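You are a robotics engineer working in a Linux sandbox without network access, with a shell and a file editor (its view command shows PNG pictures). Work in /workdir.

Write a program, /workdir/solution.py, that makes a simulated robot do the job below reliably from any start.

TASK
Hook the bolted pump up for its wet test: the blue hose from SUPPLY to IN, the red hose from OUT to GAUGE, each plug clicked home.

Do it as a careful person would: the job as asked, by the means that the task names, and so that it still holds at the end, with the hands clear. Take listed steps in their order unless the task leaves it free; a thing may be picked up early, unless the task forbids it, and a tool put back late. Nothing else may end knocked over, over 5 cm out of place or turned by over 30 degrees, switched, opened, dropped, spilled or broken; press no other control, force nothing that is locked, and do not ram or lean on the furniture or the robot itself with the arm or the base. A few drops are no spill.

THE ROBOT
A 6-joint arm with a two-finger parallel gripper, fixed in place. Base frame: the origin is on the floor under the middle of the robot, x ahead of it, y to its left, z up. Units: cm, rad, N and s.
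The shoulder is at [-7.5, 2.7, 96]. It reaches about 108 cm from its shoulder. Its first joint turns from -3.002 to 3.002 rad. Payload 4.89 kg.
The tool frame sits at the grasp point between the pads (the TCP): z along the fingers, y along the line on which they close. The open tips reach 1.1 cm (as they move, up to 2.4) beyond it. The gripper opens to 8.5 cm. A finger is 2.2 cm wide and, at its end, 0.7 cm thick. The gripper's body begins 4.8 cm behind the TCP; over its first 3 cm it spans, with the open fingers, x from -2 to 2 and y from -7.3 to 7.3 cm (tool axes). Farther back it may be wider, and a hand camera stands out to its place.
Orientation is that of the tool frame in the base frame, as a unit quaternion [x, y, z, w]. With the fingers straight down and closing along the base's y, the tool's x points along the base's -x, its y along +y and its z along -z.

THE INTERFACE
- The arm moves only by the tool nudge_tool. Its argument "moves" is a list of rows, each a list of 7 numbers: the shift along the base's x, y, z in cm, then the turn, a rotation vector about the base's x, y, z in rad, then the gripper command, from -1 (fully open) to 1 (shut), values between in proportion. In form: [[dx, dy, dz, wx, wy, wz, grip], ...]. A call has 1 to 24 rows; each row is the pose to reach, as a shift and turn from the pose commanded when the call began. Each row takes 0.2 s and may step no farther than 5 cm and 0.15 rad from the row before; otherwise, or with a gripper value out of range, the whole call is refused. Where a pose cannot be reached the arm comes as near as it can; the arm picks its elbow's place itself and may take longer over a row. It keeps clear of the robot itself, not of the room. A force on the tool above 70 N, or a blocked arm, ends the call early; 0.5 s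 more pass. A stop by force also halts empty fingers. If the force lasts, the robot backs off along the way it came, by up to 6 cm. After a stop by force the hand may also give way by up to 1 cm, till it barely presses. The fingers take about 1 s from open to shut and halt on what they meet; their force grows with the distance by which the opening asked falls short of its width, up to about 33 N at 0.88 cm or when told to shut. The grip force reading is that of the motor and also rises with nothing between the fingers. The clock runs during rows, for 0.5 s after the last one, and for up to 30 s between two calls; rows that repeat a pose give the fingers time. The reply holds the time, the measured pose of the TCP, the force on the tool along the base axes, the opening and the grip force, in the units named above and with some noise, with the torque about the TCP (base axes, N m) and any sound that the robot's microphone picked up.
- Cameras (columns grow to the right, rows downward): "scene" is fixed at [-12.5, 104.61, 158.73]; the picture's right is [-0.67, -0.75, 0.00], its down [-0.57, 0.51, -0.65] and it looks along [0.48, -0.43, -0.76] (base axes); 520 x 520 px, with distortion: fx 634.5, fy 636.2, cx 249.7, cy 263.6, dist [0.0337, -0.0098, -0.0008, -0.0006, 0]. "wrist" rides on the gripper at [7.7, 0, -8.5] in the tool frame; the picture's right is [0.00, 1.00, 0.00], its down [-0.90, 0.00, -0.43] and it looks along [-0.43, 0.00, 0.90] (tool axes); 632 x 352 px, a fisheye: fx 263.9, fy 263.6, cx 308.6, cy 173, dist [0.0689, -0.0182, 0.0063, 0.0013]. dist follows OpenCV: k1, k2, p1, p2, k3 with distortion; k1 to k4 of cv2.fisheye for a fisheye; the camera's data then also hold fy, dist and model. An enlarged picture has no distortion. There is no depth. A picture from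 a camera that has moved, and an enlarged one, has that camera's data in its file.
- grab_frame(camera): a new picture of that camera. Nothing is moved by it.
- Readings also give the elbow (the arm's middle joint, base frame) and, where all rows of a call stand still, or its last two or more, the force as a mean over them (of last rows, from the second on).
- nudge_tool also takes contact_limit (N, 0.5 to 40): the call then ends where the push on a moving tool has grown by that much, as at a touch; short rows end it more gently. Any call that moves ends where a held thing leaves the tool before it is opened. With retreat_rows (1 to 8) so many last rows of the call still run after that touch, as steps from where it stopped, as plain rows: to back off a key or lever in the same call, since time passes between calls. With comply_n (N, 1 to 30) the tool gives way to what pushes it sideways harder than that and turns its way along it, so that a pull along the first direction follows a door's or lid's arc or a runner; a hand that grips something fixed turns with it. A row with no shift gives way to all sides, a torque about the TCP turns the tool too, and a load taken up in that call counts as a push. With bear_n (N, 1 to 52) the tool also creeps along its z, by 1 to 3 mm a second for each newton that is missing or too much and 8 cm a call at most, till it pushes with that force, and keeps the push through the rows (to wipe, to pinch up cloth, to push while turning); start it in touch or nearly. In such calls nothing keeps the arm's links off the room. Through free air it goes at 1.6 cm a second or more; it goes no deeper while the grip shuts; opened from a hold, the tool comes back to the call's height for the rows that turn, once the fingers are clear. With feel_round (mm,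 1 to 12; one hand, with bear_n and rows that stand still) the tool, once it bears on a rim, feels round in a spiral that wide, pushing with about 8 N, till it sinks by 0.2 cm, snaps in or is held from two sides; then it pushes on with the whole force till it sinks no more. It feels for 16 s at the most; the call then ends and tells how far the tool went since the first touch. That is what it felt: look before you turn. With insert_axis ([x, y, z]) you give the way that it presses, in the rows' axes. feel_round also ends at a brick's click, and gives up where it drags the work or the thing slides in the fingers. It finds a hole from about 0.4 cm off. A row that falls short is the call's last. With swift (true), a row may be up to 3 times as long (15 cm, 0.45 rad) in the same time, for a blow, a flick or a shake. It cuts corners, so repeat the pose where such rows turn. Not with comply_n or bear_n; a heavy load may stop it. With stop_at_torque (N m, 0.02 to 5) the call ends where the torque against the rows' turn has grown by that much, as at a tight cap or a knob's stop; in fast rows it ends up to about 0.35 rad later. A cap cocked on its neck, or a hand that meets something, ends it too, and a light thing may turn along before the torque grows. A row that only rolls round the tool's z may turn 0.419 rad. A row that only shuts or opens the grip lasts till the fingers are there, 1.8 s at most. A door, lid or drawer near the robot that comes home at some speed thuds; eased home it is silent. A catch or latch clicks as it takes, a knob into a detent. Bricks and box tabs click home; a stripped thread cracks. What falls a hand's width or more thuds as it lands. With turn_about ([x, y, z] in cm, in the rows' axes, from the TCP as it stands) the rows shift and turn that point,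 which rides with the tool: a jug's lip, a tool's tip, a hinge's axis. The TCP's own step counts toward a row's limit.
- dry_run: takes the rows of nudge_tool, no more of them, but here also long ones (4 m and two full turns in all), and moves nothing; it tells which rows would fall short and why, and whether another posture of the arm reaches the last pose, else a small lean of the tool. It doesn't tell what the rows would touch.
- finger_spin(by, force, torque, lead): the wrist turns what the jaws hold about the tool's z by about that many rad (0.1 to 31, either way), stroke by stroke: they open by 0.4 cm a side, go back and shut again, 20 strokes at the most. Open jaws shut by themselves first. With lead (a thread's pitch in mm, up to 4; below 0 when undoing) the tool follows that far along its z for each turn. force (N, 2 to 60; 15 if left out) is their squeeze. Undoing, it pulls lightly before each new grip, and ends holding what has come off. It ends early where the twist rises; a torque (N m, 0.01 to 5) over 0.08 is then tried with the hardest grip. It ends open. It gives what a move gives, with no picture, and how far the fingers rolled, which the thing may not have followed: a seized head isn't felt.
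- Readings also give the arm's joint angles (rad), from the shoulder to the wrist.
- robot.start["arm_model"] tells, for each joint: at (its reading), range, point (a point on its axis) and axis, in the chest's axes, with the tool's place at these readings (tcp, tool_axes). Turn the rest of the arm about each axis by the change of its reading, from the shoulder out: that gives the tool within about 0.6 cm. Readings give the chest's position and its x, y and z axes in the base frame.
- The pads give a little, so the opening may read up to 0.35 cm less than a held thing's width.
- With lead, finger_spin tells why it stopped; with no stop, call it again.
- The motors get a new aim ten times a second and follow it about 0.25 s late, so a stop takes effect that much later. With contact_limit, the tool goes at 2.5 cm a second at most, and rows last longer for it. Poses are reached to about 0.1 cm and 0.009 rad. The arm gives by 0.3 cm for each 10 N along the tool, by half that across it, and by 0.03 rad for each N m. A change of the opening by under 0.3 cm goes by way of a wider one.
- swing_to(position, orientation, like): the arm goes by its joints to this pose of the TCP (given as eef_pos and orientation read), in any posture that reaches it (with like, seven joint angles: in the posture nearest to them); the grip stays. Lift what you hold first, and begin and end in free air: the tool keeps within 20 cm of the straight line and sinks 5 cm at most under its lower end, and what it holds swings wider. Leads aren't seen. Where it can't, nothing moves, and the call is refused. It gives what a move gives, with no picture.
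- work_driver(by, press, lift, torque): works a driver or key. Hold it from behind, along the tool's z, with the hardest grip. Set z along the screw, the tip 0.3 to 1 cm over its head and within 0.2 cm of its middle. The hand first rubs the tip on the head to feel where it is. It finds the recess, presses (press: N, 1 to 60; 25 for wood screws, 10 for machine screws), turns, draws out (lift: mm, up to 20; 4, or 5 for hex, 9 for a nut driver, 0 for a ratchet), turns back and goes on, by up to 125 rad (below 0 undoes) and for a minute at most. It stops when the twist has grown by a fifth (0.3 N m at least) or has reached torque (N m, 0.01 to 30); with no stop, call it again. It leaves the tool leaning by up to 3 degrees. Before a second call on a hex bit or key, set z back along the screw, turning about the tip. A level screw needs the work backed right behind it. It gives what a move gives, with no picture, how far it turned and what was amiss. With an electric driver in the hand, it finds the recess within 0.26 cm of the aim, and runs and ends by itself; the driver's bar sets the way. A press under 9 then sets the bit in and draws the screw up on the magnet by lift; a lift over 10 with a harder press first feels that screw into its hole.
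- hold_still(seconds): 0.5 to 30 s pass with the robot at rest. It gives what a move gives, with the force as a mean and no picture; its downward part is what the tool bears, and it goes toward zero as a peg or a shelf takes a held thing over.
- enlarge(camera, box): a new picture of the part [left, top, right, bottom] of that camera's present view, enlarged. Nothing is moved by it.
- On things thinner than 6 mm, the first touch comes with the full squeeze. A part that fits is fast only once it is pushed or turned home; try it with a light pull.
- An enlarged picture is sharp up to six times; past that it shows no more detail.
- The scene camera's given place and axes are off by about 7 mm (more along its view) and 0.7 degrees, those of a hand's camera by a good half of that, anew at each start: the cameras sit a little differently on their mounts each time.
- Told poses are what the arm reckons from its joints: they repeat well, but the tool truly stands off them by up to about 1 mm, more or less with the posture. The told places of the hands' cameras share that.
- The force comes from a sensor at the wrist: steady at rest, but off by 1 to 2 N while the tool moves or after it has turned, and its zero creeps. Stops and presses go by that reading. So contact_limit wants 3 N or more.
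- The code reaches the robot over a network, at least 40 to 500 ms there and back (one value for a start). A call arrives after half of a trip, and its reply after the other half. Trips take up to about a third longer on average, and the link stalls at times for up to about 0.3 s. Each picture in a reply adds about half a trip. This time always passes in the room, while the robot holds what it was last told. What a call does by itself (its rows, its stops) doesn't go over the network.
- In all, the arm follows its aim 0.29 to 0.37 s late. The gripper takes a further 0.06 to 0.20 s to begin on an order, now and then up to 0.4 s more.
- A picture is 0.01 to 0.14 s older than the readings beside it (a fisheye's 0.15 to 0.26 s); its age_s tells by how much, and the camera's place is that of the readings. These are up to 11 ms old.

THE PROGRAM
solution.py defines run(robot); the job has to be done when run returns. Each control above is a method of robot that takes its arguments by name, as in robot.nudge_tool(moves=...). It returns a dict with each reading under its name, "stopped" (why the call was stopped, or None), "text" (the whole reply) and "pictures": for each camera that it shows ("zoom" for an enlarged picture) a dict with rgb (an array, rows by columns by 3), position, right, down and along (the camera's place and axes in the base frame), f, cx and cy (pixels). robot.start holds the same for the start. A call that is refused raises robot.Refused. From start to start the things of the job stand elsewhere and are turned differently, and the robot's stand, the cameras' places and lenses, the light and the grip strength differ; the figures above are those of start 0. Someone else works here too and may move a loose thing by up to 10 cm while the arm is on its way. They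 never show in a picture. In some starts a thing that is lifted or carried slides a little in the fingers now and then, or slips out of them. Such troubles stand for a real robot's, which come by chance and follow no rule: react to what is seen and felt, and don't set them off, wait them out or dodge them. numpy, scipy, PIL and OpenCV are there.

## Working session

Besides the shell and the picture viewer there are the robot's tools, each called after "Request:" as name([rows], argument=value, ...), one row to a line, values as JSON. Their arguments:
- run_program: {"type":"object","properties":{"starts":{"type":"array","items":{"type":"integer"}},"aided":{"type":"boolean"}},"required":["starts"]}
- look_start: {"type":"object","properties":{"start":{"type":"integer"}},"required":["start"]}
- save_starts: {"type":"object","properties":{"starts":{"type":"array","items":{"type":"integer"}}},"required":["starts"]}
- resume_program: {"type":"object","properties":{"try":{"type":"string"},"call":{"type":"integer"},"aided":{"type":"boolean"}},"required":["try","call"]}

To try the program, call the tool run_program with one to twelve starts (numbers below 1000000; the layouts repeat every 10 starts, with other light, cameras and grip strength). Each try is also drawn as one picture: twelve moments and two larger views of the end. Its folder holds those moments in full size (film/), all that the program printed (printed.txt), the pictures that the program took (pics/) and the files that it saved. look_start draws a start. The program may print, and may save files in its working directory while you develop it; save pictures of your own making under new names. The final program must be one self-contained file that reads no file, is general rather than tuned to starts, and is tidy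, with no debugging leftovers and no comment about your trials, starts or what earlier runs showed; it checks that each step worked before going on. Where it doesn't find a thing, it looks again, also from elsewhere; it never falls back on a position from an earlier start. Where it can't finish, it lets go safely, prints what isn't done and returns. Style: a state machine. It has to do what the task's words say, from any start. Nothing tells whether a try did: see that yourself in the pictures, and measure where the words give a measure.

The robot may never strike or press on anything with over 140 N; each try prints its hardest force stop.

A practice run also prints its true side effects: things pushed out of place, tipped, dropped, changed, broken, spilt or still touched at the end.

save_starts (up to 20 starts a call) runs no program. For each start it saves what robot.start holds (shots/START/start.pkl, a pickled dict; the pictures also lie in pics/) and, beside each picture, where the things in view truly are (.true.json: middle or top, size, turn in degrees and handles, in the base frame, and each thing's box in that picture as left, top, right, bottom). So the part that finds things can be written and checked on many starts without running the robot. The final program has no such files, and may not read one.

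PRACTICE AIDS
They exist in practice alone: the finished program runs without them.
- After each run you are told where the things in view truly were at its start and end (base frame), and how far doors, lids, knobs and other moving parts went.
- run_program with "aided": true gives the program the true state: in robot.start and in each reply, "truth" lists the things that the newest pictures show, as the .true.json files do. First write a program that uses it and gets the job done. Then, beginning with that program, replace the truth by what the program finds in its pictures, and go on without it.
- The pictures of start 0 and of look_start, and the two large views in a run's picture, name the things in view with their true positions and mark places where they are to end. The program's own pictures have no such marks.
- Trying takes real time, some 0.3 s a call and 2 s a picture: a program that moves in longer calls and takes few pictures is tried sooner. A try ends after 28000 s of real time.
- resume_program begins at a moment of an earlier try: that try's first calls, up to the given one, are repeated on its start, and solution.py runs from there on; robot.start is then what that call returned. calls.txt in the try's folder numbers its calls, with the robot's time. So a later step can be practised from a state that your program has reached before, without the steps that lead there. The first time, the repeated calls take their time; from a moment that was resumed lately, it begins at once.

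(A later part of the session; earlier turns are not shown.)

```bash
cd /workdir && cat src/d_plugs.py src/e_world.py
```

```text
# ---------------------------------------------------------------- finding the plugs
# A plug's pose has its origin in the middle of the hexagon, z toward the nose and x toward a corner.

# Rounds of fitting a plug to edges: how far to look for each edge, and whether only for the coloured outline.
OUTLINE_STAGES = ((0.4, True), (0.2, True))
EDGE_STAGES = ((0.12, False), (0.06, False), (0.04, False))

# The stretch of a plug that shows no true edges: a socket hides the nose, and the pads shade the hexagon's sides.
IN_THE_OPEN, IN_A_SOCKET, IN_THE_FINGERS = (0, 0), (HEX_HALF - 0.1, np.inf), (0.1 - HEX_HALF, HEX_HALF - 0.1)


def tint(rgb, colour):
    """How purely each pixel has a hose's colour: 0 for grey, wood and brass, 1 for the hose."""
    red, green, blue = np.moveaxis(rgb, -1, 0)
    if colour == "blue":
        share = (blue - np.maximum(red, green)) / (blue + 12) / 0.42
    else:
        share = (red - green - 1.2 * np.abs(green - blue)) / (red + 12) / 0.52
    return np.clip(2 * share - 0.6, 0, 1)


def plug_spots(views, tints, bench):
    """Places that look as thick as a plug's hexagon, in its colour, from two sides or more."""
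    thickness = [cv2.distanceTransform((t > 0.5).astype(np.uint8), cv2.DIST_L2, 5) for t in tints]
    spots = []
    for view, own in zip(views, thickness):
        for pixel in peaks(blur(own, 1.5), 3.0, 9)[:60]:
            ray = view.rays(pixel)
            distance = 0.87 * view.f / max(sample(own, pixel[None])[0], 1) / (ray @ view.axes[:, 2])
            points = view.position + ray * np.arange(0.7 * distance, 1.4 * distance, 0.2)[:, None]
            radii = np.array([sample(t, v.project(points)) * v.depth(points) / v.f for v, t in zip(views, thickness)])
            thick = (radii > 0.6) & (radii < 1.35)
            possible = bench.is_open(points) & (points[:, 2] < bench.top + 15)
            score = np.where(possible & (thick.sum(0) >= 2), np.minimum(radii, 0.9).sum(0), 0)
            if score.max() > 0:
                spots.append((score.max(), points[score >= score.max() - 0.02].mean(0)))
    distinct = []
    for _, point in sorted(spots, key=lambda s: -s[0]):
        if all(length(point - other) > 1.5 for other in distinct):
            distinct.append(point)
    return distinct[:8]


class Patch:
    """The hose's colour in one picture, sampled on a small plane across the line of sight."""

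    def __init__(self, view, tinted, centre):
        self.centre, self.eye = centre, view.position
        self.axes = frame(centre - view.position, view.axes[:, 0])
        grid = np.stack(np.meshgrid(*[np.arange(-4.2, 4.21, 0.2)] * 2), axis=-1).reshape(-1, 2)
        pixels = view.project(centre + grid @ self.axes[:, :2].T)
        keep = (length(grid) < 4.2) & view.contains(pixels)
        self.grid = grid[keep]
        self.seen = sample(blur(tinted, 0.07 * view.f / length(centre - self.eye)), pixels)[keep]
        self.weight = np.where(length(self.grid) < 2.4, 1.0, 0.5)

    def drawn(self, centre, axis):
        """The colour that a plug and the first piece of its hose would show here."""
        offset, axis = (centre - self.centre) @ self.axes, axis @ self.axes
        flat = self.grid * (1 + offset[2] / length(self.centre - self.eye)) - offset[:2]
        way = unit(axis[:2] + 1e-9)
        along, across = flat @ way, flat @ [-way[1], way[0]]
        parts = [(-7.0, FERRULE_END, HOSE_RADIUS, 1), (FERRULE_END, -HEX_HALF, FERRULE_RADIUS, 0),
                 (-HEX_HALF, HEX_HALF, 0.95 * HEX_RADIUS, 1), (HEX_HALF, NOSE_END, NOSE_RADIUS, 0)]
        image = np.zeros(len(flat))
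        for start, end, radius, coloured in parts if axis[2] < 0 else parts[::-1]:
            bulge = abs(axis[2]) * np.sqrt(np.maximum(radius ** 2 - across ** 2, 0))
            ends = np.minimum(along - start * length(axis[:2]), end * length(axis[:2]) - along) + bulge
            cover = np.clip(0.5 + np.minimum(ends, radius - np.abs(across)) / 0.3, 0, 1)
            image += cover * (coloured - image)
        return image

    def misfit(self, centre, axis):
        return self.weight * (self.drawn(centre, axis) - self.seen)

    def overlap(self, centre, axis):
        """How well a plug explains the colour (0 to 1); colour apart from it may be the other plug's."""
        drawn = self.drawn(centre, axis)
        apart = KDTree(self.grid[drawn > 0.5]).query(self.grid)[0] > 0.7
        weight = self.weight * np.where(apart, 0.3, 1.0)
        return weight @ np.minimum(drawn, self.seen) / max(weight @ np.maximum(drawn, self.seen), 20)


def rough_plug(views, tints, spot):
    """The plug pose near the spot that best explains the colour in the pictures, and how well (0 to 1)."""
    patches = [Patch(view, tinted, spot) for view, tinted in zip(views, tints)]
    patches = [patch for patch in patches if patch.seen[length(patch.grid) < 0.8].sum() > 25]
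    if len(patches) < 2:
        return None, 0.0

    def misfit(x):
        return np.concatenate([patch.misfit(x[:3], unit(x[3:])) for patch in patches] + [[length(x[3:]) - 1]])

    directions = [heading(2.39996 * k, np.arcsin((2 * k + 1) / 150 - 1)) for k in range(150)]
    guesses = [np.concatenate([spot + along * way, way]) for way in directions for along in (-0.8, 0, 0.8)]
    guesses.sort(key=lambda x: np.sum(misfit(x) ** 2))
    best = guesses[0]
    starts = [best, best * [1, 1, 1, -1, -1, -1], next(x for x in guesses if abs(x[3:] @ best[3:]) < 0.85)]
    x = min((least_squares(misfit, start, max_nfev=25) for start in starts), key=lambda fit: fit.cost).x
    centre, axis = x[:3], unit(x[3:])
    return (centre, frame(axis, np.roll(axis, 1) * [1, -1, 2])), sorted(p.overlap(centre, axis) for p in patches)[-2]


def find_plugs(views, colour, bench):
    """Rough poses of the plugs of this colour that two pictures or more show, best first."""
    tints = [tint(blur(view.rgb, 0.8), colour) for view in views]
    fits = [rough_plug(views, tints, spot) for spot in plug_spots(views, tints, bench)]
    plugs = []
    for plug, overlap in sorted(fits, key=lambda f: -f[1]):
        if overlap > 0.65 and all(length(plug[0] - other[0]) > 1.5 for other in plugs):
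            plugs.append((np.maximum(plug[0], [-np.inf, -np.inf, bench.top + HEX_FLAT]), plug[1]))
    return plugs


def hose_points(views, colour, bench, around):
    """The points of a grid round this place that have the hose's colour in all pictures, three at least.

    A point may be hidden in one picture, if in two others it accounts for colour that nothing else does.
    """
    if len(views) < 3:
        return np.zeros((0, 3))
    across, heights = np.arange(-26, 26, 0.4), np.arange(HOSE_RADIUS, 28, 0.4)
    grid = np.stack(np.meshgrid(around[0] + across, around[1] + across, bench.top + heights), axis=-1)
    coloured = np.array([sample(tint(blur(view.rgb, 0.8), colour), view.project(grid)) > 0.5 for view in views])
    likely = coloured.sum(0) >= max(3, len(views) - 1)
    points, coloured = grid[likely], coloured[:, likely]
    sure = coloured.all(0)
    alone = [KDTree(pixels[sure]).query(pixels)[0] > 6 for pixels in (view.project(points) for view in views)]
    return points[(sure | (np.sum(coloured & alone, axis=0) >= 2)) & bench.is_open(points)]


def strands(points):
    """Poses, with z along the hose, of short stretches where the hose runs alone."""
    found = []
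    for point in points:
        near = points[length(points - point) < 2.0]
        if len(near) > 15 and all(length(near.mean(0) - other[0]) > 1.5 for other in found):
            spread, axes = np.linalg.eigh(np.cov(near.T))
            if spread[2] > 1.0 ** 2 and spread[1] < 0.45 ** 2:
                found.append((near.mean(0), frame(axes[:, 2], axes[:, 0])))
    return found


def thick_part(points):
    """The middle of those points where the hose is as thick as a plug; None if it is thin all over."""
    thick = [point for point in points if np.sum(length(points - point) < 1.25) > 62]
    return np.median(thick, axis=0) if thick else None


def inside_plug(points, shrink=0.015):
    radius, z = length(points[..., :2]) + shrink, points[..., 2]
    flats = np.max(points @ circle(12)[1::2].T, axis=-1) + shrink
    return ((flats < HEX_FLAT) & (np.abs(z) < HEX_HALF - shrink)
            | (radius < NOSE_RADIUS) & (z > 0) & (z < NOSE_END - shrink)
            | (radius < FERRULE_RADIUS) & (z < 0) & (z > FERRULE_END + shrink)
            | (radius < HOSE_RADIUS) & (z < 0))


def plug_edges(eye, hidden=IN_THE_OPEN):
    """Points on the edges of a plug that show from the eye (plug axes).

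    Returns the points, the edges' directions there, and which of them lie on the hexagon's outline.
    """
    corners, faces = HEX_RADIUS * circle(6), circle(12)[1::2]
    shown = faces @ eye > HEX_FLAT
    edges = []
    for k in range(6):
        if shown[k] or shown[k - 1]:
            edges += [(corners[k] + z * UP, UP, shown[k] != shown[k - 1]) for z in np.linspace(-1.1, 1.1, 12)]
        for end in (-1, 1):
            end_shown = end * eye[2] > HEX_HALF
            if shown[k] or end_shown:
                side = corners[(k + 1) % 6] - corners[k]
                edges += [(0.95 * (corners[k] + t * side) + end * HEX_HALF * UP, side, shown[k] != end_shown)
                          for t in np.linspace(0.2, 0.8, 5)]
    for radius, end in ((NOSE_RADIUS, NOSE_END), (FERRULE_RADIUS, FERRULE_END)):
        way = np.sign(end)
        for side in (-1, 1):
            flank = radius * heading(azimuth_of(eye) + side * np.arccos(min(radius / length(eye[:2]), 1)))
            edges += [(flank + z * UP, UP, False) for z in np.linspace(way * (HEX_HALF + 0.15), end - way * 0.2, 8)]
    arcs = ((FERRULE_RADIUS - 0.02, FERRULE_END, 0), (NOSE_RADIUS, NOSE_END - NOSE_CHAMFER, 0),
            (NOSE_RADIUS - NOSE_CHAMFER, NOSE_END, np.pi * (eye[2] > NOSE_END)))
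    for radius, z, side in arcs:
        for round_by in np.linspace(-0.8, 0.8, 7) + azimuth_of(eye) + side:
            edges.append((radius * heading(round_by) + z * UP, heading(round_by + np.pi / 2), False))
    points, ways, outline = map(np.array, zip(*edges))
    sights = points[:, None] + unit(eye - points)[:, None] * np.arange(0.15, 4, 0.1)[:, None]
    clear = ~inside_plug(sights).any(1) & ((points[:, 2] <= hidden[0]) | (points[:, 2] >= hidden[1]))
    return points[clear], ways[clear], outline[clear]


def match_edges(view, image, colour, plug, reach, outline_only, hidden):
    """Pair points of the plug's edges with the picture's edges within reach.

    Returns the points (plug axes), the pixels, the edges' normals, and the share of the outline that was found.
    """
    points, ways, outline = plug_edges((view.position - plug[0]) @ plug[1], hidden)
    pixels = view.project(plug[0] + points @ plug[1].T)
    tangents = unit(view.project(plug[0] + (points + 0.05 * ways) @ plug[1].T) - pixels)
    normals = tangents[:, ::-1] * [1, -1]
    normals *= np.where(np.sum(normals * (pixels - view.project(plug[0])), axis=1) < 0, -1, 1)[:, None]
    per_cm = view.f / max(view.depth(plug[0]), 3.0)
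    offsets = np.arange(-np.ceil(reach * per_cm) - 1, np.ceil(reach * per_cm) + 1.1, 0.25)
    places = pixels[:, None] + normals[:, None] * offsets[:, None]
    slope = length(sample(image, places + normals[:, None]) - sample(image, places - normals[:, None]))
    aside = normals[:, None] * max(3.5, 0.04 * per_cm)
    leaves_colour = tint(sample(image, places - aside), colour) - tint(sample(image, places + aside), colour) > 0.35
    slope *= (leaves_colour | ~outline[:, None]) & view.contains(places, 5)
    best = slope.argmax(1)
    found = (slope.max(1) > 2.5) & (best > 0) & (best < len(offsets) - 1) & (outline | (not outline_only))
    share = np.sum(found & outline) / max(outline.sum(), 1)
    return points[found], places[np.arange(len(best)), best][found], normals[found] / per_cm, share


def refine_plug(views, colour, starts, stages, belief=None, hidden=IN_THE_OPEN):
    """Draw each starting pose onto the pictures' edges and keep the best.

    Returns it with the share of its outline found in each picture.  belief(pose) gives further errors to keep small.
    """
    images = [blur(view.rgb, 1.0) for view in views]

    def match(plug, reach, outline_only):
        return [match_edges(view, image, colour, plug, reach, outline_only, hidden)
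                for view, image in zip(views, images)]

    def improve(plug, reach, outline_only):
        matches = match(plug, reach, outline_only)

        def moved(x):
            return plug[0] + x[:3], turn(x[3:]) @ plug[1]

        def misfit(x):
            centre, axes = moved(x)
            errors = [np.sum((view.project(centre + points @ axes.T) - pixels) * normals, axis=1)
                      for view, (points, pixels, normals, _) in zip(views, matches)]
            scaled = np.concatenate(errors) / (reach / 5)
            robust = np.sign(scaled) * np.sqrt(np.log1p(scaled ** 2))
            roll = x[3:] @ plug[1][:, 2] / (0.02 if outline_only else 0.5)
            return np.concatenate([robust, x / 0.5, [roll], belief((centre, axes)) if belief else []])

        fit = least_squares(misfit, np.zeros(6), max_nfev=12)
        count = sum(len(points) for points, *_ in matches)
        return moved(fit.x), np.sum(np.exp(-fit.fun[:count] ** 2)) - 0.5 * np.sum(fit.fun[count:] ** 2)

    results = []
    for plug in starts:
        for stage in stages:
            plug, merit = improve(plug, *stage)
        results.append((merit, plug))
    plug = max(results, key=lambda result: result[0])[1]
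    return plug, [share for *_, share in match(plug, 0.15, True)]


def fit_plug(views, colour, guess, **options):
    """A plug's exact pose from a rough one, however it is rolled, with the shares of its outline found."""
    starts = [(guess[0], guess[1] @ turn(roll * UP)) for roll in np.arange(6) * np.pi / 18]
    return refine_plug(views, colour, starts, OUTLINE_STAGES + EDGE_STAGES, **options)


def colour_steps(view, tinted, centres, axes):
    """For a plug at each of these places, how clearly the colour changes at the ends of hexagon and ferrule."""
    points, _, outline = plug_edges((view.position - centres.mean(0)) @ axes, IN_THE_FINGERS)

    def step(group, coloured_side):
        offsets = coloured_side * np.array([0.05, -0.05, 0.3, -0.3])
        places = centres[:, None, None] + (points[group][:, None] + np.outer(offsets, UP)) @ axes.T
        return sample(tinted, view.project(places)).mean(1) @ [2, -2, 1, -1] if group.any() else 0

    z = points[:, 2]
    front = np.maximum(step(outline & (z > 0), -1), step(~outline & (z == HEX_HALF), -1))   # its face may be too dark
    return front + step(outline & (z < 0), 1) + step(z == FERRULE_END, -1)


def fit_held_plug(view, colour, tool, expected, width, in_doubt=False):
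    """The pose of a plug between the pads, however far it has slid or tipped, and the share of its outline found.

    One picture tells distance and tilt only roughly, so the expected pose counts too while the picture agrees with it.
    """
    across_pads = tool[1][:, 1]
    centre = expected[0] - across_pads * ((expected[0] - tool[0]) @ across_pads)
    sight = frame(across_pads, centre - view.position)
    square = frame(np.cross(across_pads, np.cross(expected[1][:, 2], across_pads)), across_pads)
    off_corners = np.arccos(np.clip((width + PAD_GIVE) / (2 * HEX_RADIUS), np.sqrt(0.75), 1))
    unmoved = [(centre, square @ turn(roll * UP)) for roll in (-off_corners, off_corners)]

    def fit(starts, firmness):
        def belief(plug):
            slid, tipped = plug[0] - centre, plug[1][:, 2] - square[:, 2]
            return [slid @ across_pads / 0.05, tipped @ across_pads / 0.005,
                    firmness * slid @ sight[:, 0], *1.5 * firmness * tipped]
        plug, shares = refine_plug([view], colour, starts, EDGE_STAGES[:1] + EDGE_STAGES, belief, IN_THE_FINGERS)
        return plug, shares[0]

    tinted = tint(blur(view.rgb, 1.5), colour)
    shifts = itertools.product(np.arange(-1.6, 1.7, 0.2), np.arange(-2.0, 2.01, 0.05), (-0.1, 0, 0.1))
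    centres = centre + np.array(list(shifts)) @ sight.T
    guesses = []
    for tip, (_, rolled) in itertools.product(np.arange(-0.8, 0.81, 0.08), unmoved):
        axes = turn(tip * across_pads) @ rolled
        scores = colour_steps(view, tinted, centres, axes)
        guesses.append((scores.max(), (centres[scores.argmax()], axes)))
    guesses.sort(key=lambda guess: -guess[0])
    plug, share = fit(unmoved, 40)
    agrees = colour_steps(view, tinted, plug[0][None], plug[1])[0] > 0.6 * guesses[0][0]
    tipped = angle(guesses[0][1][1][:, 2], square[:, 2]) > 0.28
    if agrees and length(plug[0] - centre) < 0.25 and not tipped and not in_doubt:
        return plug, share
    return fit([plug for _, plug in guesses[:4]], 3)


# ---------------------------------------------------------------- the bench and the arm as models

# Boxes (from, to) of each unit about the middle of its two sockets: backward, to the left, up from the bench.
MANIFOLD_BOXES = [((-2.8, -9.7, 0), (19.5, 9.7, 0.6)), ((-1.6, -7.4, 0), (1.6, 7.4, 8.8))]
TANK_BOXES = MANIFOLD_BOXES + [((4.8, -7.2, 0), (19.5, 7.2, 17.5)), ((10.0, -2.3, 0), (14.8, 2.3, 19.2))]
STAND_BOXES = MANIFOLD_BOXES + [((0.0, -4.5, 0), (14.0, 4.5, 5.0)), ((8.0, -4.5, 0), (9.5, -3.1, 17.0)),
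                                ((6.5, -7.5, 15.0), (10.5, -0.1, 22.5))]
PUMP_BOXES = [((-6.2, -11.0, 0), (19.0, 11.0, 0.6)), ((-2.0, -4.5, 0), (17.0, 4.5, 10.0)),
              ((-1.4, -8.3, 3.5), (1.4, 8.3, 9.0))]


class Bench:
    """The sockets, and the fixed things round them as boxes."""

    def __init__(self, sockets):
        self.sockets = sockets
        self.top = np.mean([sockets[name][2] for _, name in STEPS]) - SOCKET_HEIGHT
        self.left = unit((sockets["GAUGE"] - sockets["SUPPLY"]) * [1, 1, 0])
        self.back = np.cross(self.left, UP)
        self.middle = np.append((sockets["IN"] + sockets["OUT"])[:2] / 2, self.top)
        boxes = []
        for k, unit_boxes in enumerate((TANK_BOXES, PUMP_BOXES, STAND_BOXES)):
            a, b = (sockets[name] for name in SOCKET_NAMES[2 * k:2 * k + 2])
            axes = frame(UP, np.cross(b - a, UP))
            origin = np.append((a + b)[:2] / 2, self.top)
            for low, high in np.array(unit_boxes):
                boxes.append((origin + axes @ (low + high) / 2, axes, (high - low) / 2))
            boxes += [(p - 1.5 * UP, axes, np.array([1.0, 1.0, 1.5])) for p in (a, b)]
        centres, axes, self.halves = map(np.array, zip(*boxes))
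        self.axes = np.hstack(axes)
        self.centres = np.einsum("ni,nij->nj", centres, axes)

    def distance(self, points):
        """From each point to the nearest fixed surface; below zero inside."""
        beyond = np.abs((points @ self.axes).reshape(-1, *self.centres.shape) - self.centres) - self.halves
        to_boxes = length(np.maximum(beyond, 0)) + np.minimum(beyond.max(-1), 0)
        return np.minimum(to_boxes.min(-1), points[:, 2] - self.top)

    def is_open(self, points):
        """Whether a hose could be at these points: outside the fixed things and in front of the chart."""
        return (self.distance(points) > 0.15) & ((points - self.middle) @ self.back < 20)

    def hides(self, point, eye):
        """Whether a fixed thing covers part of a plug at this point."""
        sight = point + unit(eye - point) * np.arange(2.0, length(eye - point), 0.7)[:, None]
        return bool(np.any(self.distance(sight) < np.clip(self.distance(point[None])[0], 0, 0.8)))


def finger_reach(opening):
    """How far the fingertips stand beyond the TCP."""
    return 2.4 - 1.3 * (max(opening - 1.0, 0.0) / 7.5) ** 2.2


def hand_balls(opening):
    """Rows of x, y, z (tool axes) and radius that cover the hand and its camera."""
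    tip, gap = finger_reach(opening), opening / 2
    balls = [(0, 0, z, 4.0) for z in (-10, -13, -16, -19, -22, -26)]
    balls += [(0, y, -6.8, 2.1) for y in (-2, 0, 2)]
    balls += [(-3.8, y, -9.2, 2.0) for y in (-1, 1)]
    balls += [(8.2, 0, -9.6, 2.1), (5.5, 0, -11.3, 1.5)]
    for side in (-1, 1):
        for x in (-1, 1):
            balls += [(x * (FINGER_HALF_WIDTH - 0.1), side * (gap + y), tip - 0.1, 0.1) for y in (0.1, 0.6)]
            balls += [(x * 0.55, side * (gap + 0.6), tip - z, 0.6) for z in (1.2, 2.4, 3.6)]
        balls += [(0, side * (gap + 1.6), tip - 5.0, 1.5), (0, side * (4.0 + 0.35 * gap), -5.5, 1.7),
                  (0, side * 4.5, -8.0, 1.7)]
    return np.array(balls, float)


def gap_between(balls, others):
    return np.min(length(balls[:, None, :3] - others[:, :3]) - balls[:, None, 3] - others[:, 3], initial=np.inf)


class ArmModel:
    """Kinematics of the six joints, in the elbow-up posture."""

    def __init__(self, start):
        model = start["arm_model"]
        points, axes = np.array(model["point"]), np.array(model["axis"])
        self.base = np.array(start["chest position"]) + points[0]
        self.upper, self.fore = (length(np.cross(points[b] - points[a], axes[1])) for a, b in ((1, 3), (3, 4)))
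        self.fore_offset, self.offset = (points[[4, 5]] - points[0]) @ axes[1]
        self.link = abs((points[6] - points[5]) @ axes[5])
        self.hand = (np.array(model["tcp"]) - points[5]) @ axes[6]
        self.range = np.delete(np.array(model["range"]), 2, axis=0) + [0.17, -0.17]
        self.range[2] = 0.3, 2.74                   # neither stretched out nor folded up
        self.range[4] = 0.3, np.pi - 0.3            # nor with the wrist's axes in line

    def joints(self, pose):
        """The joint angles of a pose; None if it is out of reach."""
        position, axes = pose
        wrist = position - self.hand * axes[:, 2] - self.base
        if length(wrist[:2]) < self.offset + 12:
            return None
        pan = azimuth_of(wrist) - np.arcsin(self.offset / length(wrist[:2]))
        out, side = heading(pan), heading(pan + np.pi / 2)
        link = unit(np.cross(axes[:, 2], side))
        far, high = (wrist - self.link * link) @ out, (wrist - self.link * link)[2]
        bend = (far ** 2 + high ** 2 - self.upper ** 2 - self.fore ** 2) / (2 * self.upper * self.fore)
        if abs(bend) > 1:
            return None
        elbow = np.arccos(bend)
        lift = np.arctan2(far, high) - np.arctan2(self.fore * np.sin(elbow), self.upper + self.fore * bend)
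        roll = np.arctan2(link @ axes[:, 1], -link @ axes[:, 0])
        q = np.array([pan, lift, elbow, lift + elbow + np.arctan2(link[2], link @ out),
                      angle(axes[:, 2], side), roll])
        in_range = np.all((q > self.range[:, 0]) & (q < self.range[:, 1]))
        clear_of_body = lift > -0.2 - 0.1 * max(1.2 - pan, 0)
        return q if in_range and clear_of_body and (q[4] < 1.9 or self.clear_of_forearm(q)) else None

    def clear_of_forearm(self, q):
        forearm, _, hand = self.balls(q, GRIP_OPENING)
        return gap_between(hand, forearm) > 1.0

    def chain(self, q):
        """Elbow, the three corners of the wrist, and the tool's axes."""
        out, side = heading(q[0]), heading(q[0] + np.pi / 2)
        elbow = self.base + self.fore_offset * side + self.upper * (np.sin(q[1]) * out + np.cos(q[1]) * UP)
        first = elbow + self.fore * (np.sin(q[1] + q[2]) * out + np.cos(q[1] + q[2]) * UP)
        second = first + (self.offset - self.fore_offset) * side
        link = heading(q[0], q[1] + q[2] - q[3])
        z = np.cos(q[4]) * side + np.sin(q[4]) * np.cross(side, link)
        x = -np.cos(q[5]) * link - np.sin(q[5]) * np.cross(z, link)
        return elbow, first, second, second + self.link * link, frame(z, x)

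    def pose(self, q):
        *_, wrist, axes = self.chain(q)
        return wrist + self.hand * axes[:, 2], axes

    def balls(self, q, opening):
        """For the forearm, the wrist and the hand: rows of x, y, z and radius that cover it."""
        elbow, first, second, third, axes = self.chain(q)
        wrist = np.vstack([np.linspace(first - 1.5 * unit(second - first), second, 5),
                           np.linspace(second - 2.5 * unit(third - second), third, 5)])
        hand = hand_balls(opening)
        hand[:, :3] = third + self.hand * axes[:, 2] + hand[:, :3] @ axes.T
        return np.insert(np.linspace(elbow, first, 10), 3, 6.2, axis=1), np.insert(wrist, 3, 4.5, axis=1), hand
```

```bash
cd /workdir && cat src/f_hand.py src/g_plan.py
```

```text
# ---------------------------------------------------------------- moving and looking

class Setback(Exception):
    """A step did not go as planned."""


class Hand:
    """Moves the tool, keeping the arm off the bench's things, and takes pictures with it."""

    def __init__(self, robot):
        self.robot = robot
        self.model = ArmModel(robot.start)
        self.reading = robot.start
        self.aim = self.pose
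        self.opening = FULL_OPENING
        self.bench = None
        self.hoses = {}                     # by colour, balls round the hoses that stand in the air
        self.mount_error = np.zeros(6)
        self.lens = robot.start["pictures"]["wrist"]
        position, axes = self.pose
        self.eye = (self.lens["position"] - position) @ axes
        self.eye_axes = axes.T @ frame(self.lens["along"], self.lens["right"])

    @property
    def pose(self):
        return np.array(self.reading["eef_pos"], float), Rotation.from_quat(self.reading["orientation"]).as_matrix()

    @property
    def joints(self):
        return np.delete(np.array(self.reading["joint angles"], float), 2)

    @property
    def width(self):
        return self.reading["gripper_width"]

    @property
    def force(self):
        return np.array(self.reading.get("mean force", self.reading["force"]), float)

    def follow(self, poses, rest=1, **options):
        """Go through the poses, one a row, and rest for some rows.  Returns why it stopped early, if it did."""
        poses = list(poses) + [poses[-1]] * rest
        grip = 1 - 2 * self.opening / FULL_OPENING
        for first in range(0, len(poses), 24):
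            batch = poses[first:first + 24]
            rows = [np.concatenate([p - self.aim[0], turn_between(self.aim[1], axes), [grip]]).tolist()
                    for p, axes in batch]
            self.reading = self.robot.nudge_tool(moves=rows, **options)
            self.aim = batch[-1]
            astray = length(self.pose[0] - self.aim[0]) > 1.5 or length(turn_between(self.pose[1], self.aim[1])) > 0.1
            if self.reading["stopped"] or astray:
                self.aim = self.pose
                return self.reading["stopped"] or "the arm fell short"
        return None

    def move(self, pose, step, rest=0):
        """Straight through free air."""
        stopped = self.follow(line(self.aim, pose, step), rest)
        if stopped:
            raise Setback(f"a move was stopped: {stopped}")

    def set_opening(self, opening):
        self.opening = opening
        self.follow([self.aim], rest=2)

    def clearance(self, q, opening, pad_allowance=0.0, hoses=None):
        """The least distance from the arm and hand to the fixed things and the hoses in the air.

        The finger pads count as farther off than they are by pad_allowance.
        """
        if q is None:
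            return -np.inf
        forearm, wrist, hand = self.model.balls(q, opening)
        hand[hand[:, 3] < 1.0, 3] -= pad_allowance
        balls = np.vstack([forearm, wrist, hand])
        if self.bench is None:
            room = np.min(balls[:, 2] - balls[:, 3]) - (USUAL_BENCH_HEIGHT + 27)
        else:
            room = np.min(self.bench.distance(balls[:, :3]) - balls[:, 3])
        to_hoses = [gap_between(balls, hose) for hose in (hoses or self.hoses).values()]
        to_stand = np.min(length(hand[:, :2] - self.model.base[:2]) - hand[:, 3]) - STAND_RADIUS
        return min(room, to_stand, gap_between(hand, forearm), *to_hoses)

    def can_follow(self, corners, margin=None):
        """Whether the joints can take the tool along straight lines through these poses, with this much room."""
        way = [self.model.joints(pose) for a, b in zip(corners, corners[1:]) for pose in [a] + line(a, b, 3.0, 0.2)]
        if any(q is None for q in way) or np.abs(np.diff(way, axis=0)).max() > 1.0:
            return False
        return margin is None or all(self.clearance(q, GRIP_OPENING) > margin for q in way)

    def leg(self, start, end):
        """Joint angles from start to end, a row's length apart and without the start."""
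        probe = [self.model.pose(q) for q in np.linspace(start, end, 7)]
        rows = max(max(length(b[0] - a[0]) / 3.5, length(turn_between(a[1], b[1])) / 0.125)
                   for a, b in zip(probe, probe[1:]))
        return list(np.linspace(start, end, int(np.ceil(6 * rows - 1e-6)) + 1)[1:])

    def route(self, goal, margin=2.0):
        """Poses that lead by the joints to the goal's angles, over or in front of whatever is in the way."""
        start, opening = self.joints, max(self.opening, self.width)
        margin = min(margin, self.clearance(start, opening) - 0.2, self.clearance(goal, opening) - 0.2)

        def is_clear(a, b):
            return all(self.clearance(q, opening) >= margin for q in self.leg(a, b))

        def exits(q):
            pose = self.model.pose(q)
            ways = [-pose[1][:, 2], UP] + ([-self.bench.back, UP - self.bench.back] if self.bench else [])
            aside = [shifted(pose, by * way) for way in ways for by in (6, 12, 20)]
            raised = [self.model.pose(q - by * np.array([0, 1, 0, 1, 0, 0])) for by in (0.2, 0.35, 0.5)]
            ends = map(self.model.joints, aside + raised)
            return [q] + [end for end in ends if end is not None and np.abs(end - q).max() < 1.5 and is_clear(q, end)]

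        detours = [(start, goal)] if is_clear(start, goal) else itertools.product(exits(start), exits(goal))
        for first, last in sorted(detours, key=lambda d: length(np.diff([start, *d, goal], axis=0)).sum()):
            if is_clear(first, last):
                way = self.leg(start, first) + self.leg(first, last) + self.leg(last, goal)
                return [self.model.pose(q) for q in way or [goal]]
        return None

    def way_to(self, pose):
        goal = self.model.joints(pose)
        return None if goal is None else self.route(goal) or self.route(goal, margin=0.7)

    def travel(self, pose):
        way = self.way_to(pose)
        if way is None:
            raise Setback("no clear way leads there")
        stopped = self.follow(way, rest=2)
        if stopped:
            raise Setback(f"a move was stopped: {stopped}")
        self.aim = self.pose                # at rest in free air the tool stands where it was told to

    def go(self, pose):
        """Straight to the pose where the arm can, otherwise by the joints."""
        if self.can_follow([self.aim, pose], -0.25):
            self.move(pose, 1.5)
        else:
            self.travel(pose)

    def picture(self, target, radius):
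        """An enlarged picture from the wrist camera of the ball of this radius round the target."""
        position, axes = self.pose
        local = (target - position - axes @ self.eye) @ axes @ self.eye_axes - self.mount_error[:3]
        lens = self.lens
        matrix = np.array([[lens["f"], 0, lens["cx"]], [0, lens["fy"], lens["cy"]], [0, 0, 1]])
        flat = (local[:2] / max(local[2], 1.0)).reshape(1, 1, 2)
        middle = cv2.fisheye.distortPoints(flat, matrix, np.array(lens["dist"], float)).ravel()
        half = np.clip(lens["f"] * np.arctan(radius / length(local)), 50, 175)
        size = np.array(lens["rgb"].shape[1::-1])
        middle = np.clip(middle, 50, size - 50)
        box = np.concatenate([np.maximum(middle - half, 0), np.minimum(middle + half, size)])
        reply = self.robot.enlarge(camera="wrist", box=[int(round(b)) for b in box])
        return View(reply["pictures"]["zoom"], self.mount_error)

    def face(self, target, azimuth, dip, distance, roll=0.0):
        """Bring the camera as near as it can come to looking at the target from this side.  False if it can't."""
        above_fingers = frame(self.eye_axes @ [0, -0.25, 1], self.eye_axes[:, 0])
        changes = itertools.product((0, -0.25, 0.25, -0.5, 0.5, -0.9, 0.9), (0, -0.15, 0.15, -0.3, 0.3),
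                                    (0, 4, 8, 14), (0, -0.4, 0.4, -0.8, 0.8, -1.3, 1.3))
        for round_by, dip_by, back_by, roll_by in sorted(changes, key=lambda c: np.abs(c) @ [1, 1.6, 0.07, 0.4]):
            sight = heading(azimuth + round_by, dip + dip_by)
            eye = target - (distance + back_by) * sight
            level = heading(azimuth + round_by + np.pi / 2)
            axes = turn(sight * (roll + roll_by)) @ frame(sight, level) @ above_fingers.T
            goal = self.model.joints((eye - axes @ self.eye, axes))
            if self.clearance(goal, max(self.opening, self.width)) < 2.0:
                continue
            if self.bench is not None and self.bench.hides(target, eye) or self.route(goal) is None:
                continue
            self.travel(self.model.pose(goal))
            return True
        return False

    def bearing(self, point):
        """The compass direction in which the arm stretches to reach a point."""
        return azimuth_of(point - self.model.base)


# ---------------------------------------------------------------- planning grips

def relative(pose, to):
    return (pose[0] - to[0]) @ to[1], to[1].T @ pose[1]


def absolute(pose, within):
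    return within[0] + within[1] @ pose[0], within[1] @ pose[1]


def shifted(pose, by):
    return pose[0] + by, pose[1]


def backed_off(pose, by):
    return shifted(pose, -by * pose[1][:, 2])


def grip_pose(plug, lean, inward, bite):
    """The tool's pose that grips the hexagon.

    The fingers come in along inward (square to the plug) and toward the nose, at the angle lean to the plug's
    axis.  They reach past the axis by bite and stay behind the face that will sit on the socket.  The camera is
    on the nose's side, or with a negative lean on the hose's.
    """
    axis, tip = plug[1][:, 2], finger_reach(2 * HEX_RADIUS)
    sine, cosine = abs(np.sin(lean)), np.cos(lean)
    along = FINGER_HALF_WIDTH * sine + tip * cosine + 0.3 - HEX_HALF
    deep = FINGER_HALF_WIDTH * abs(cosine) + tip * sine - bite
    return plug[0] - along * axis - deep * inward, frame(axis * cosine + inward * sine, np.sign(lean) * axis)


def pinched(plug, grip):
    """The pose of a plug once the pads have shut on it."""
    axis, across_pads = plug[1][:, 2], grip[1][:, 1]
    return plug[0], swing(axis, unit(axis - across_pads * (axis @ across_pads))) @ plug[1]


def over_socket(held, socket, azimuth, height):
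    """The tool's pose, facing azimuth, that holds the plug upright and this far above its seat in the socket."""
    axes = frame(-UP, heading(azimuth)) @ frame(held[1][:, 2], UP).T
    return socket + (HEX_HALF + height) * UP - axes @ held[0], axes


def seat_of(socket):
    return socket + HEX_HALF * UP, frame(-UP, heading(0))


def tail_of(plug):
    """About where the hose runs a good way behind a plug."""
    return plug[0] - 7 * plug[1][:, 2]


def hose_balls(first, second):
    """Balls round the curve that a hose roughly takes between two plugs; wider where that is less sure."""
    t = np.linspace(0, 1, 17)[:, None]
    step = HOSE_LENGTH / (len(t) - 1)
    start, end = ([plug[0], plug[0] - step * plug[1][:, 2]] for plug in (first, second))
    arch = (1 - t) * start[1] + t * end[1] + 12 * np.sin(np.pi * t) * UP

    def curve(x):
        return np.vstack([start, x.reshape(-1, 3), end[::-1]])

    def strain(x):
        points = curve(x)
        stretch, bend = length(np.diff(points, axis=0)) - step, np.diff(points, 2, axis=0)
        return np.concatenate([6 * stretch, bend.ravel(), 0.02 * (points[:, 2] - first[0][2] + 20)])

    points = curve(least_squares(strain, arch[2:-2].ravel(), max_nfev=60).x)
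    return np.column_stack([points, 0.8 + 1.2 * np.sin(np.pi * t) ** 2])


def with_other_end(hand, colour, other):
    """The hoses to keep clear of while gripping a plug: also the other plug of a loose hose, if it is known."""
    if other is None or colour in hand.hoses:
        return hand.hoses
    parts = ((2.2, NOSE_RADIUS), (0.6, HEX_RADIUS), (-0.6, HEX_RADIUS), (-1.8, FERRULE_RADIUS), (-3.0, HOSE_RADIUS))
    return {**hand.hoses, colour: np.array([[*other[0] + z * other[1][:, 2], radius] for z, radius in parts])}


def standing_plug(bench, socket, azimuth):
    """Where the loose end comes to stand when the hose arches from a socket toward azimuth."""
    way = heading(azimuth)
    return np.append(socket[:2] + 7.2 * way[:2], bench.top + NOSE_END), frame(-UP - 0.28 * way, way)


def arch_azimuth(tool_azimuth, side):
    """The way that a hose arches from an upright plug in the fingers, if it bends to this side (1 is left)."""
    return tool_azimuth + side * 1.2


def seatings(hand, held, socket, hoses):
    """(azimuth, room) for each side from which the hand can seat a plug that it holds like this."""
    options = []
    for azimuth in azimuth_of(hand.bench.back) + np.radians(np.arange(-40, 91, 5)):
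        seated = over_socket(held, socket, azimuth, 0.0)
        others = (shifted(seated, -UP), shifted(seated, 2 * HOVER * UP), backed_off(seated, STAND_OFF))
        if all(hand.model.joints(pose) is not None for pose in others):
            room = hand.clearance(hand.model.joints(seated), GRIP_OPENING, pad_allowance=3.0, hoses=hoses)
            if room > 0.8:
                options.append((azimuth, room))
    return options


def grips(hand, plug, lean, skew=0.0, bites=(1.1, 0.85, 0.6), hoses=None):
    """(pose, room) for each side from which the fingers can get round a plug or a strand of hose at this lean.

    The pads stand askew to it by skew, and turn it by that much as they shut.
    """
    options = []
    for inward in circle(36) @ frame(plug[1][:, 2], heading(0.0, 1.56)).T:
        for bite in bites:
            pose = grip_pose((plug[0], turn(skew * inward) @ plug[1]), lean, inward, bite)
            q = hand.model.joints(pose) if pose[1][2, 2] < -0.15 else None
            if all(hand.clearance(q, opening, hoses=hoses) > 0.05 for opening in (GRIP_OPENING, 2 * HEX_RADIUS)):
                corners = [backed_off(pose, STAND_OFF), pose, shifted(pose, 4 * UP)]
                room = min(hand.clearance(hand.model.joints(c), GRIP_OPENING, 3.0, hoses) for c in corners[:2])
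                if room > 0.6 and hand.can_follow(corners):
                    options.append((pose, room))
                break
    return options


def tethered_way(bench, grip, held, socket, azimuth):
    """Corners of the way for a plug whose hose is fast at its other end: up first, then across."""
    hover = over_socket(held, socket, azimuth, HOVER)
    centre, axes = absolute(held, grip)
    upright = swing(axes[:, 2], -UP) @ grip[1]
    raised = np.append(centre[:2] - 1.5 * bench.back[:2], max(socket[2] + HEX_HALF + HOVER + 0.5, centre[2] + 3))
    return [shifted(grip, 3 * UP), (raised - upright @ held[0], upright), hover]


def free_way(hand, grip, held, socket, azimuth):
    """Corners of the way for a plug of a loose hose: up till the hose hangs, and upright over the open bench."""
    back, left, hover = hand.bench.back, hand.bench.left, over_socket(held, socket, azimuth, HOVER)
    in_front = [shifted(hover, HOVER * UP - ahead * back + aside * left)
                for ahead in (12, 9, 6) for aside in (0, 3, 6, 9, 12)]
    upright = next((pose for pose in in_front if hand.can_follow([pose, hover], 0.0)), hover)
    to_go = absolute(held, upright)[0] - absolute(held, grip)[0]
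    rise = (to_go[2] - 2) * UP + min(to_go @ back, 0) * back
    lifted, raised = shifted(grip, 3 * UP), [shifted(grip, rise + share * (to_go - rise)) for share in (0, 0.5, 1)]
    return [lifted, *[pose for pose in raised if hand.can_follow([lifted, pose], 1.0)][:1], upright, hover]


Plan = namedtuple("Plan", "cost plug grip azimuth side lay_at", defaults=(None, None, None))
GOOD_COST, RELAYING_COST = 1.3, 0.7
SKEWS = (0, 0.2, -0.2, 0.4, -0.4)       # a lying plug turns less readily than a hanging one


def plan_plugging(hand, colour, plug, other, socket, tethered, skew=0.0, leans=range(30, 76, 5)):
    """The best grip on a plug with the side from which to seat it; other is the hose's other plug, if known.

    A first plug is seated so that the loose end comes to stand in the open, a second so that the hose twists least.
    """
    bench, plans = hand.bench, []
    hoses_then = dict(hand.hoses)
    if tethered:
        hoses_then[colour] = hose_balls(other, seat_of(socket))[:-2]
    for lean in np.radians(leans):
        options = [(pinched(plug, grip), grip, room)
                   for grip, room in grips(hand, plug, lean, skew, hoses=with_other_end(hand, colour, other))]
        ways_in = seatings(hand, relative(*options[0][:2]), socket, hoses_then) if options else []
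        for (gripped, grip, grip_room), (azimuth, seat_room) in itertools.product(options, ways_in):
            cost = abs(lean - 0.9) + max(2.2 - grip_room, 0) ** 2 + max(2.2 - seat_room, 0) ** 2
            side = 1 if other is None else np.sign((tail_of(other) - tail_of(plug)) @ grip[1][:, 1])
            if tethered:
                facing = azimuth_of(swing(gripped[1][:, 2], -UP) @ grip[1][:, 2])
                hose_swing = azimuth_of(socket - other[0]) - azimuth_of(plug[0] - other[0])
                cost += 0.4 * abs(wrap(azimuth - facing - hose_swing))
            else:
                cost += 1.5 * wrap(arch_azimuth(azimuth, side) - azimuth_of(bench.left - bench.back)) ** 2
                cost += 3 * abs(grip[1][2, 1])
                cost += 6 * max(lean - 0.96, 0)     # the hose's weight may tip the plug to a greater lean
            plans.append(Plan(cost, gripped, grip, azimuth, side))
    for plan in sorted(plans, key=lambda plan: plan.cost):
        way = tethered_way(bench, plan.grip, relative(plan.plug, plan.grip), socket, plan.azimuth)
        if not tethered or hand.can_follow(way):
            return plan
    return None


def plan_second_plug(hand, colour, plug, anchor, socket):
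    return good_enough(plan_plugging(hand, colour, plug, anchor, socket, True, skew) for skew in SKEWS)


def plan_pressing(hand, plug):
    """The best grip on a plug that already stands in its socket."""
    return cheapest(Plan(abs(lean - 0.9) + max(2.2 - room, 0) ** 2, plug, grip, azimuth_of(grip[1][:, 2]), 1)
                    for lean in np.radians([40, 50, 60]) for grip, room in grips(hand, plug, lean))


def hose_ends(plugs):
    """Each plug with the hose's other plug, or with None if that was not found."""
    return [(plug, next((other for other in plugs if other is not plug), None)) for plug in plugs]


def cheapest(plans):
    return min(filter(None, plans), key=lambda plan: plan.cost, default=None)


def good_enough(plans):
    """The first good one of these plans, else the cheapest."""
    best = None
    for plan in plans:
        best = cheapest([best, plan])
        if best and best.cost < GOOD_COST:
            break
    return best


def relayings(hand, colour, plug, other, socket):
    """Plans to draw a loose hose along the bench by this plug, each at the cost of plugging it in from there."""
    bench = hand.bench
    options = []
    for lean in np.radians([90, 80, 100, 70, 110, 60, 120, 45, -90, -100, -80, -70]):
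        poses = [grip for grip, _ in grips(hand, plug, lean, hoses=with_other_end(hand, colour, other))]
        options += sorted(poses, key=lambda grip: abs(grip[1][2, 1]))[:1]
    level = swing(plug[1][:, 2], unit(plug[1][:, 2] * [1, 1, 0])) @ plug[1]
    off_middle = np.clip((plug[0] - (other or plug)[0]) @ bench.back / 2, -4, 4)
    aside = (plug[0] - bench.middle) @ bench.left
    square = wrap(2 * (azimuth_of(bench.left) - azimuth_of(level[:, 2]))) / 2
    for yaw, pull in itertools.product((square + 0.4, square, 0, square - 0.4), (8, 14, 20, 26, 34, 44)):
        left = aside - np.clip(aside + 12, -pull, pull)
        place = bench.middle + (off_middle - 14) * bench.back + left * bench.left + HEX_RADIUS * UP
        laid = place, turn(yaw * UP) @ level
        for grip in options if length(place - plug[0]) > 4 else []:
            end = absolute(relative(grip, plug), laid)
            if hand.can_follow([grip, shifted(grip, 2 * UP), shifted(end, 2 * UP), end], 0.0):
                ends = hose_ends([absolute(relative(each, plug), laid) for each in (plug, other) if each])
                then = cheapest(plan_plugging(hand, colour, *pair, socket, False, leans=[50]) for pair in ends)
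                if then:
                    yield Plan(then.cost + RELAYING_COST, plug, grip, lay_at=end)
                break


def plan_first_plug(hand, colour, plugs, socket):
    """Choose the end of a loose hose to plug in first, or to lay down better where the arm can't get at it well."""
    # The end that is not held swings outward, so the front end is the one to hold: nothing then goes over the edge.
    ends = sorted(hose_ends(plugs), key=lambda end: end[0][0] @ hand.bench.back)
    direct = (cheapest(plan_plugging(hand, colour, *end, socket, False, skew) for end in ends) for skew in SKEWS[:3])
    return good_enough(itertools.chain(direct, *(relayings(hand, colour, *end, socket) for end in ends)))


def plan_swivelling(hand, plug, by):
    """Poses, from the grip on, that turn a seated plug in its socket by as much of this angle as the hand can."""
    def has_room(pose):
        return all(hand.clearance(hand.model.joints(each), GRIP_OPENING, pad_allowance=3.0) > 1.2
                   for each in (pose, backed_off(pose, STAND_OFF)))

    turned = [(plug[0], turn(np.sign(by) * a * UP) @ plug[1]) for a in np.arange(0, abs(by), 0.08)]
    strokes = [list(itertools.takewhile(has_room, (absolute(relative(grip, plug), each) for each in turned)))
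               for lean in np.radians([50, 40]) for grip, _ in grips(hand, plug, lean)]
    return max(strokes, key=len, default=[])


def laying_out_way(hand, grip, strand, ends, socket):
    """Corners of the way that lifts a loose hose by a strand till it hangs, and lays it out on the open bench.

    The plugs touch down first, and the hose then follows toward the side of its socket.
    """
    bench, held = hand.bench, relative(strand, grip)
    feet = strand[0] if ends is None else ends
    hang = np.clip(HOSE_LENGTH - length(feet - strand[0]), 22, 30)
    among_fixed_things = (feet - bench.middle) @ bench.back > -4
    over_feet = np.append(feet[:2], bench.top + hang + SOCKET_HEIGHT * among_fixed_things) - strand[0]
    outward = np.sign((socket - bench.middle) @ bench.left) * bench.left
    yaw = azimuth_of(-outward) - azimuth_of(feet - strand[0] + grip[1][:, 1])
    for more_yaw, aside in itertools.product((0, 0.3, -0.3), (-8, -2, -14)):
        axes = turn((yaw + more_yaw) * UP) @ grip[1]
        foot = bench.middle - 11.5 * bench.back + aside * bench.left + HOSE_RADIUS * UP
        arc = [(foot + hang * np.cos(a) * UP + (hang + 2) * np.sin(a) * outward - axes @ held[0], axes)
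               for a in np.radians([0, 30, 60, 85, 90])]
        for lift, share in itertools.product((12, 3), (0, 0.5, 1)):
            rise = [shifted(grip, lift * UP), shifted(grip, over_feet + share * (foot - feet) * [1, 1, 0])]
            if hand.can_follow([grip] + rise, 0.0) and hand.can_follow(arc[:-1], 0.0):
                return rise + arc
    return None


def parking_way(hand, grip, strand, end, anchor):
    """Corners of the way that lifts the loose end of a hose by a strand and stands it in front of the seated end."""
    bench = hand.bench
    if end is None or length((end - strand[0])[:2]) > 8:
        end = np.append(strand[0][:2], bench.top + NOSE_END)
    goal = np.append((anchor[0] - 6 * bench.back + 2 * bench.left)[:2], bench.top + NOSE_END - 0.5)
    about_anchor = wrap(azimuth_of(goal - anchor[0]) - azimuth_of(end - anchor[0]))
    lift = max(anchor[0][2] + 1 - end[2], 2) * UP
    for share in (0.5, 0.25, 0):
        swung = turn(share * about_anchor * UP)
        parked = goal + swung @ (grip[0] - end), swung @ grip[1]
        way = [shifted(grip, lift), shifted(parked, lift + (end - goal)[2] * UP), shifted(parked, 2 * UP)]
        if hand.can_follow([grip] + way, 0.0):
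            return way + [parked]
    return None


def spreading_way(hand, grip, strand, ends, middle):
    """Corners of the way that draws one leg of a lying hose away from the other."""
    across = unit(np.cross(strand[1][:, 2], UP))
    off_middle = (strand[0] - middle) @ across
    shift = 6 * np.sign(off_middle) * across
    way = [shifted(grip, 2.5 * UP), shifted(grip, 2.5 * UP + shift), shifted(grip, shift)]
    stays_in_the_open = all(3 < (hand.bench.middle - p - shift) @ hand.bench.back < 20 for p in (strand[0], ends))
    return way if abs(off_middle) > 1 and stays_in_the_open and hand.can_follow([grip] + way[:2], 0.0) else None


def plan_fetching(hand, colour, points, anchor, socket, earlier_tries):
    """A grip on the hose itself and the way that brings its loose ends into the open; None if there is none.

    A hose that is fast at one end is parked by its lowest part.  A loose one is in turn spread by a leg and
    laid out by its middle.  Each try passes over one more of the best strands, so that it differs from the last.
    """
    loose = points if anchor is None else points[length((points - anchor[0])[:, :2]) > 2.5]
    ends = thick_part(loose[loose[:, 2] < hand.bench.top + 15])

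    def first_plan(rank, way_of, *aims):
        ranked = sorted(strands(loose), key=lambda strand: rank(strand[0]))
        for strand in ranked[earlier_tries:] + ranked[:earlier_tries]:
            rest = points[length(points - strand[0]) > 2.5][::3]
            hoses = {**hand.hoses, colour: np.insert(rest, 3, 0.0, axis=1)}
            options = [(abs(np.cos(lean)) + 2 * abs(grip[1][2, 1]) + max(2.2 - room, 0) ** 2, grip)
                       for lean in np.radians([90, 65, 115, 40, 140, -90, -65, -115])
                       for grip, room in grips(hand, strand, lean, bites=(0.9, 0.6, 0.3), hoses=hoses)]
            for _, grip in sorted(options, key=lambda option: option[0])[:12]:
                way = way_of(hand, grip, strand, ends, *aims)
                if way:
                    return hoses, grip, way
        return None

    if anchor:
        return first_plan(lambda point: point[2], parking_way, anchor)
    if ends is None:
        return first_plan(lambda point: point[2], laying_out_way, socket)
    spread = earlier_tries % 2 == 0 and first_plan(lambda point: abs(7 - length(point - ends)), spreading_way,
                                                   loose.mean(0))
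    return spread or first_plan(lambda point: abs(HOSE_LENGTH / 2 - length(point - ends)), laying_out_way, socket)
```

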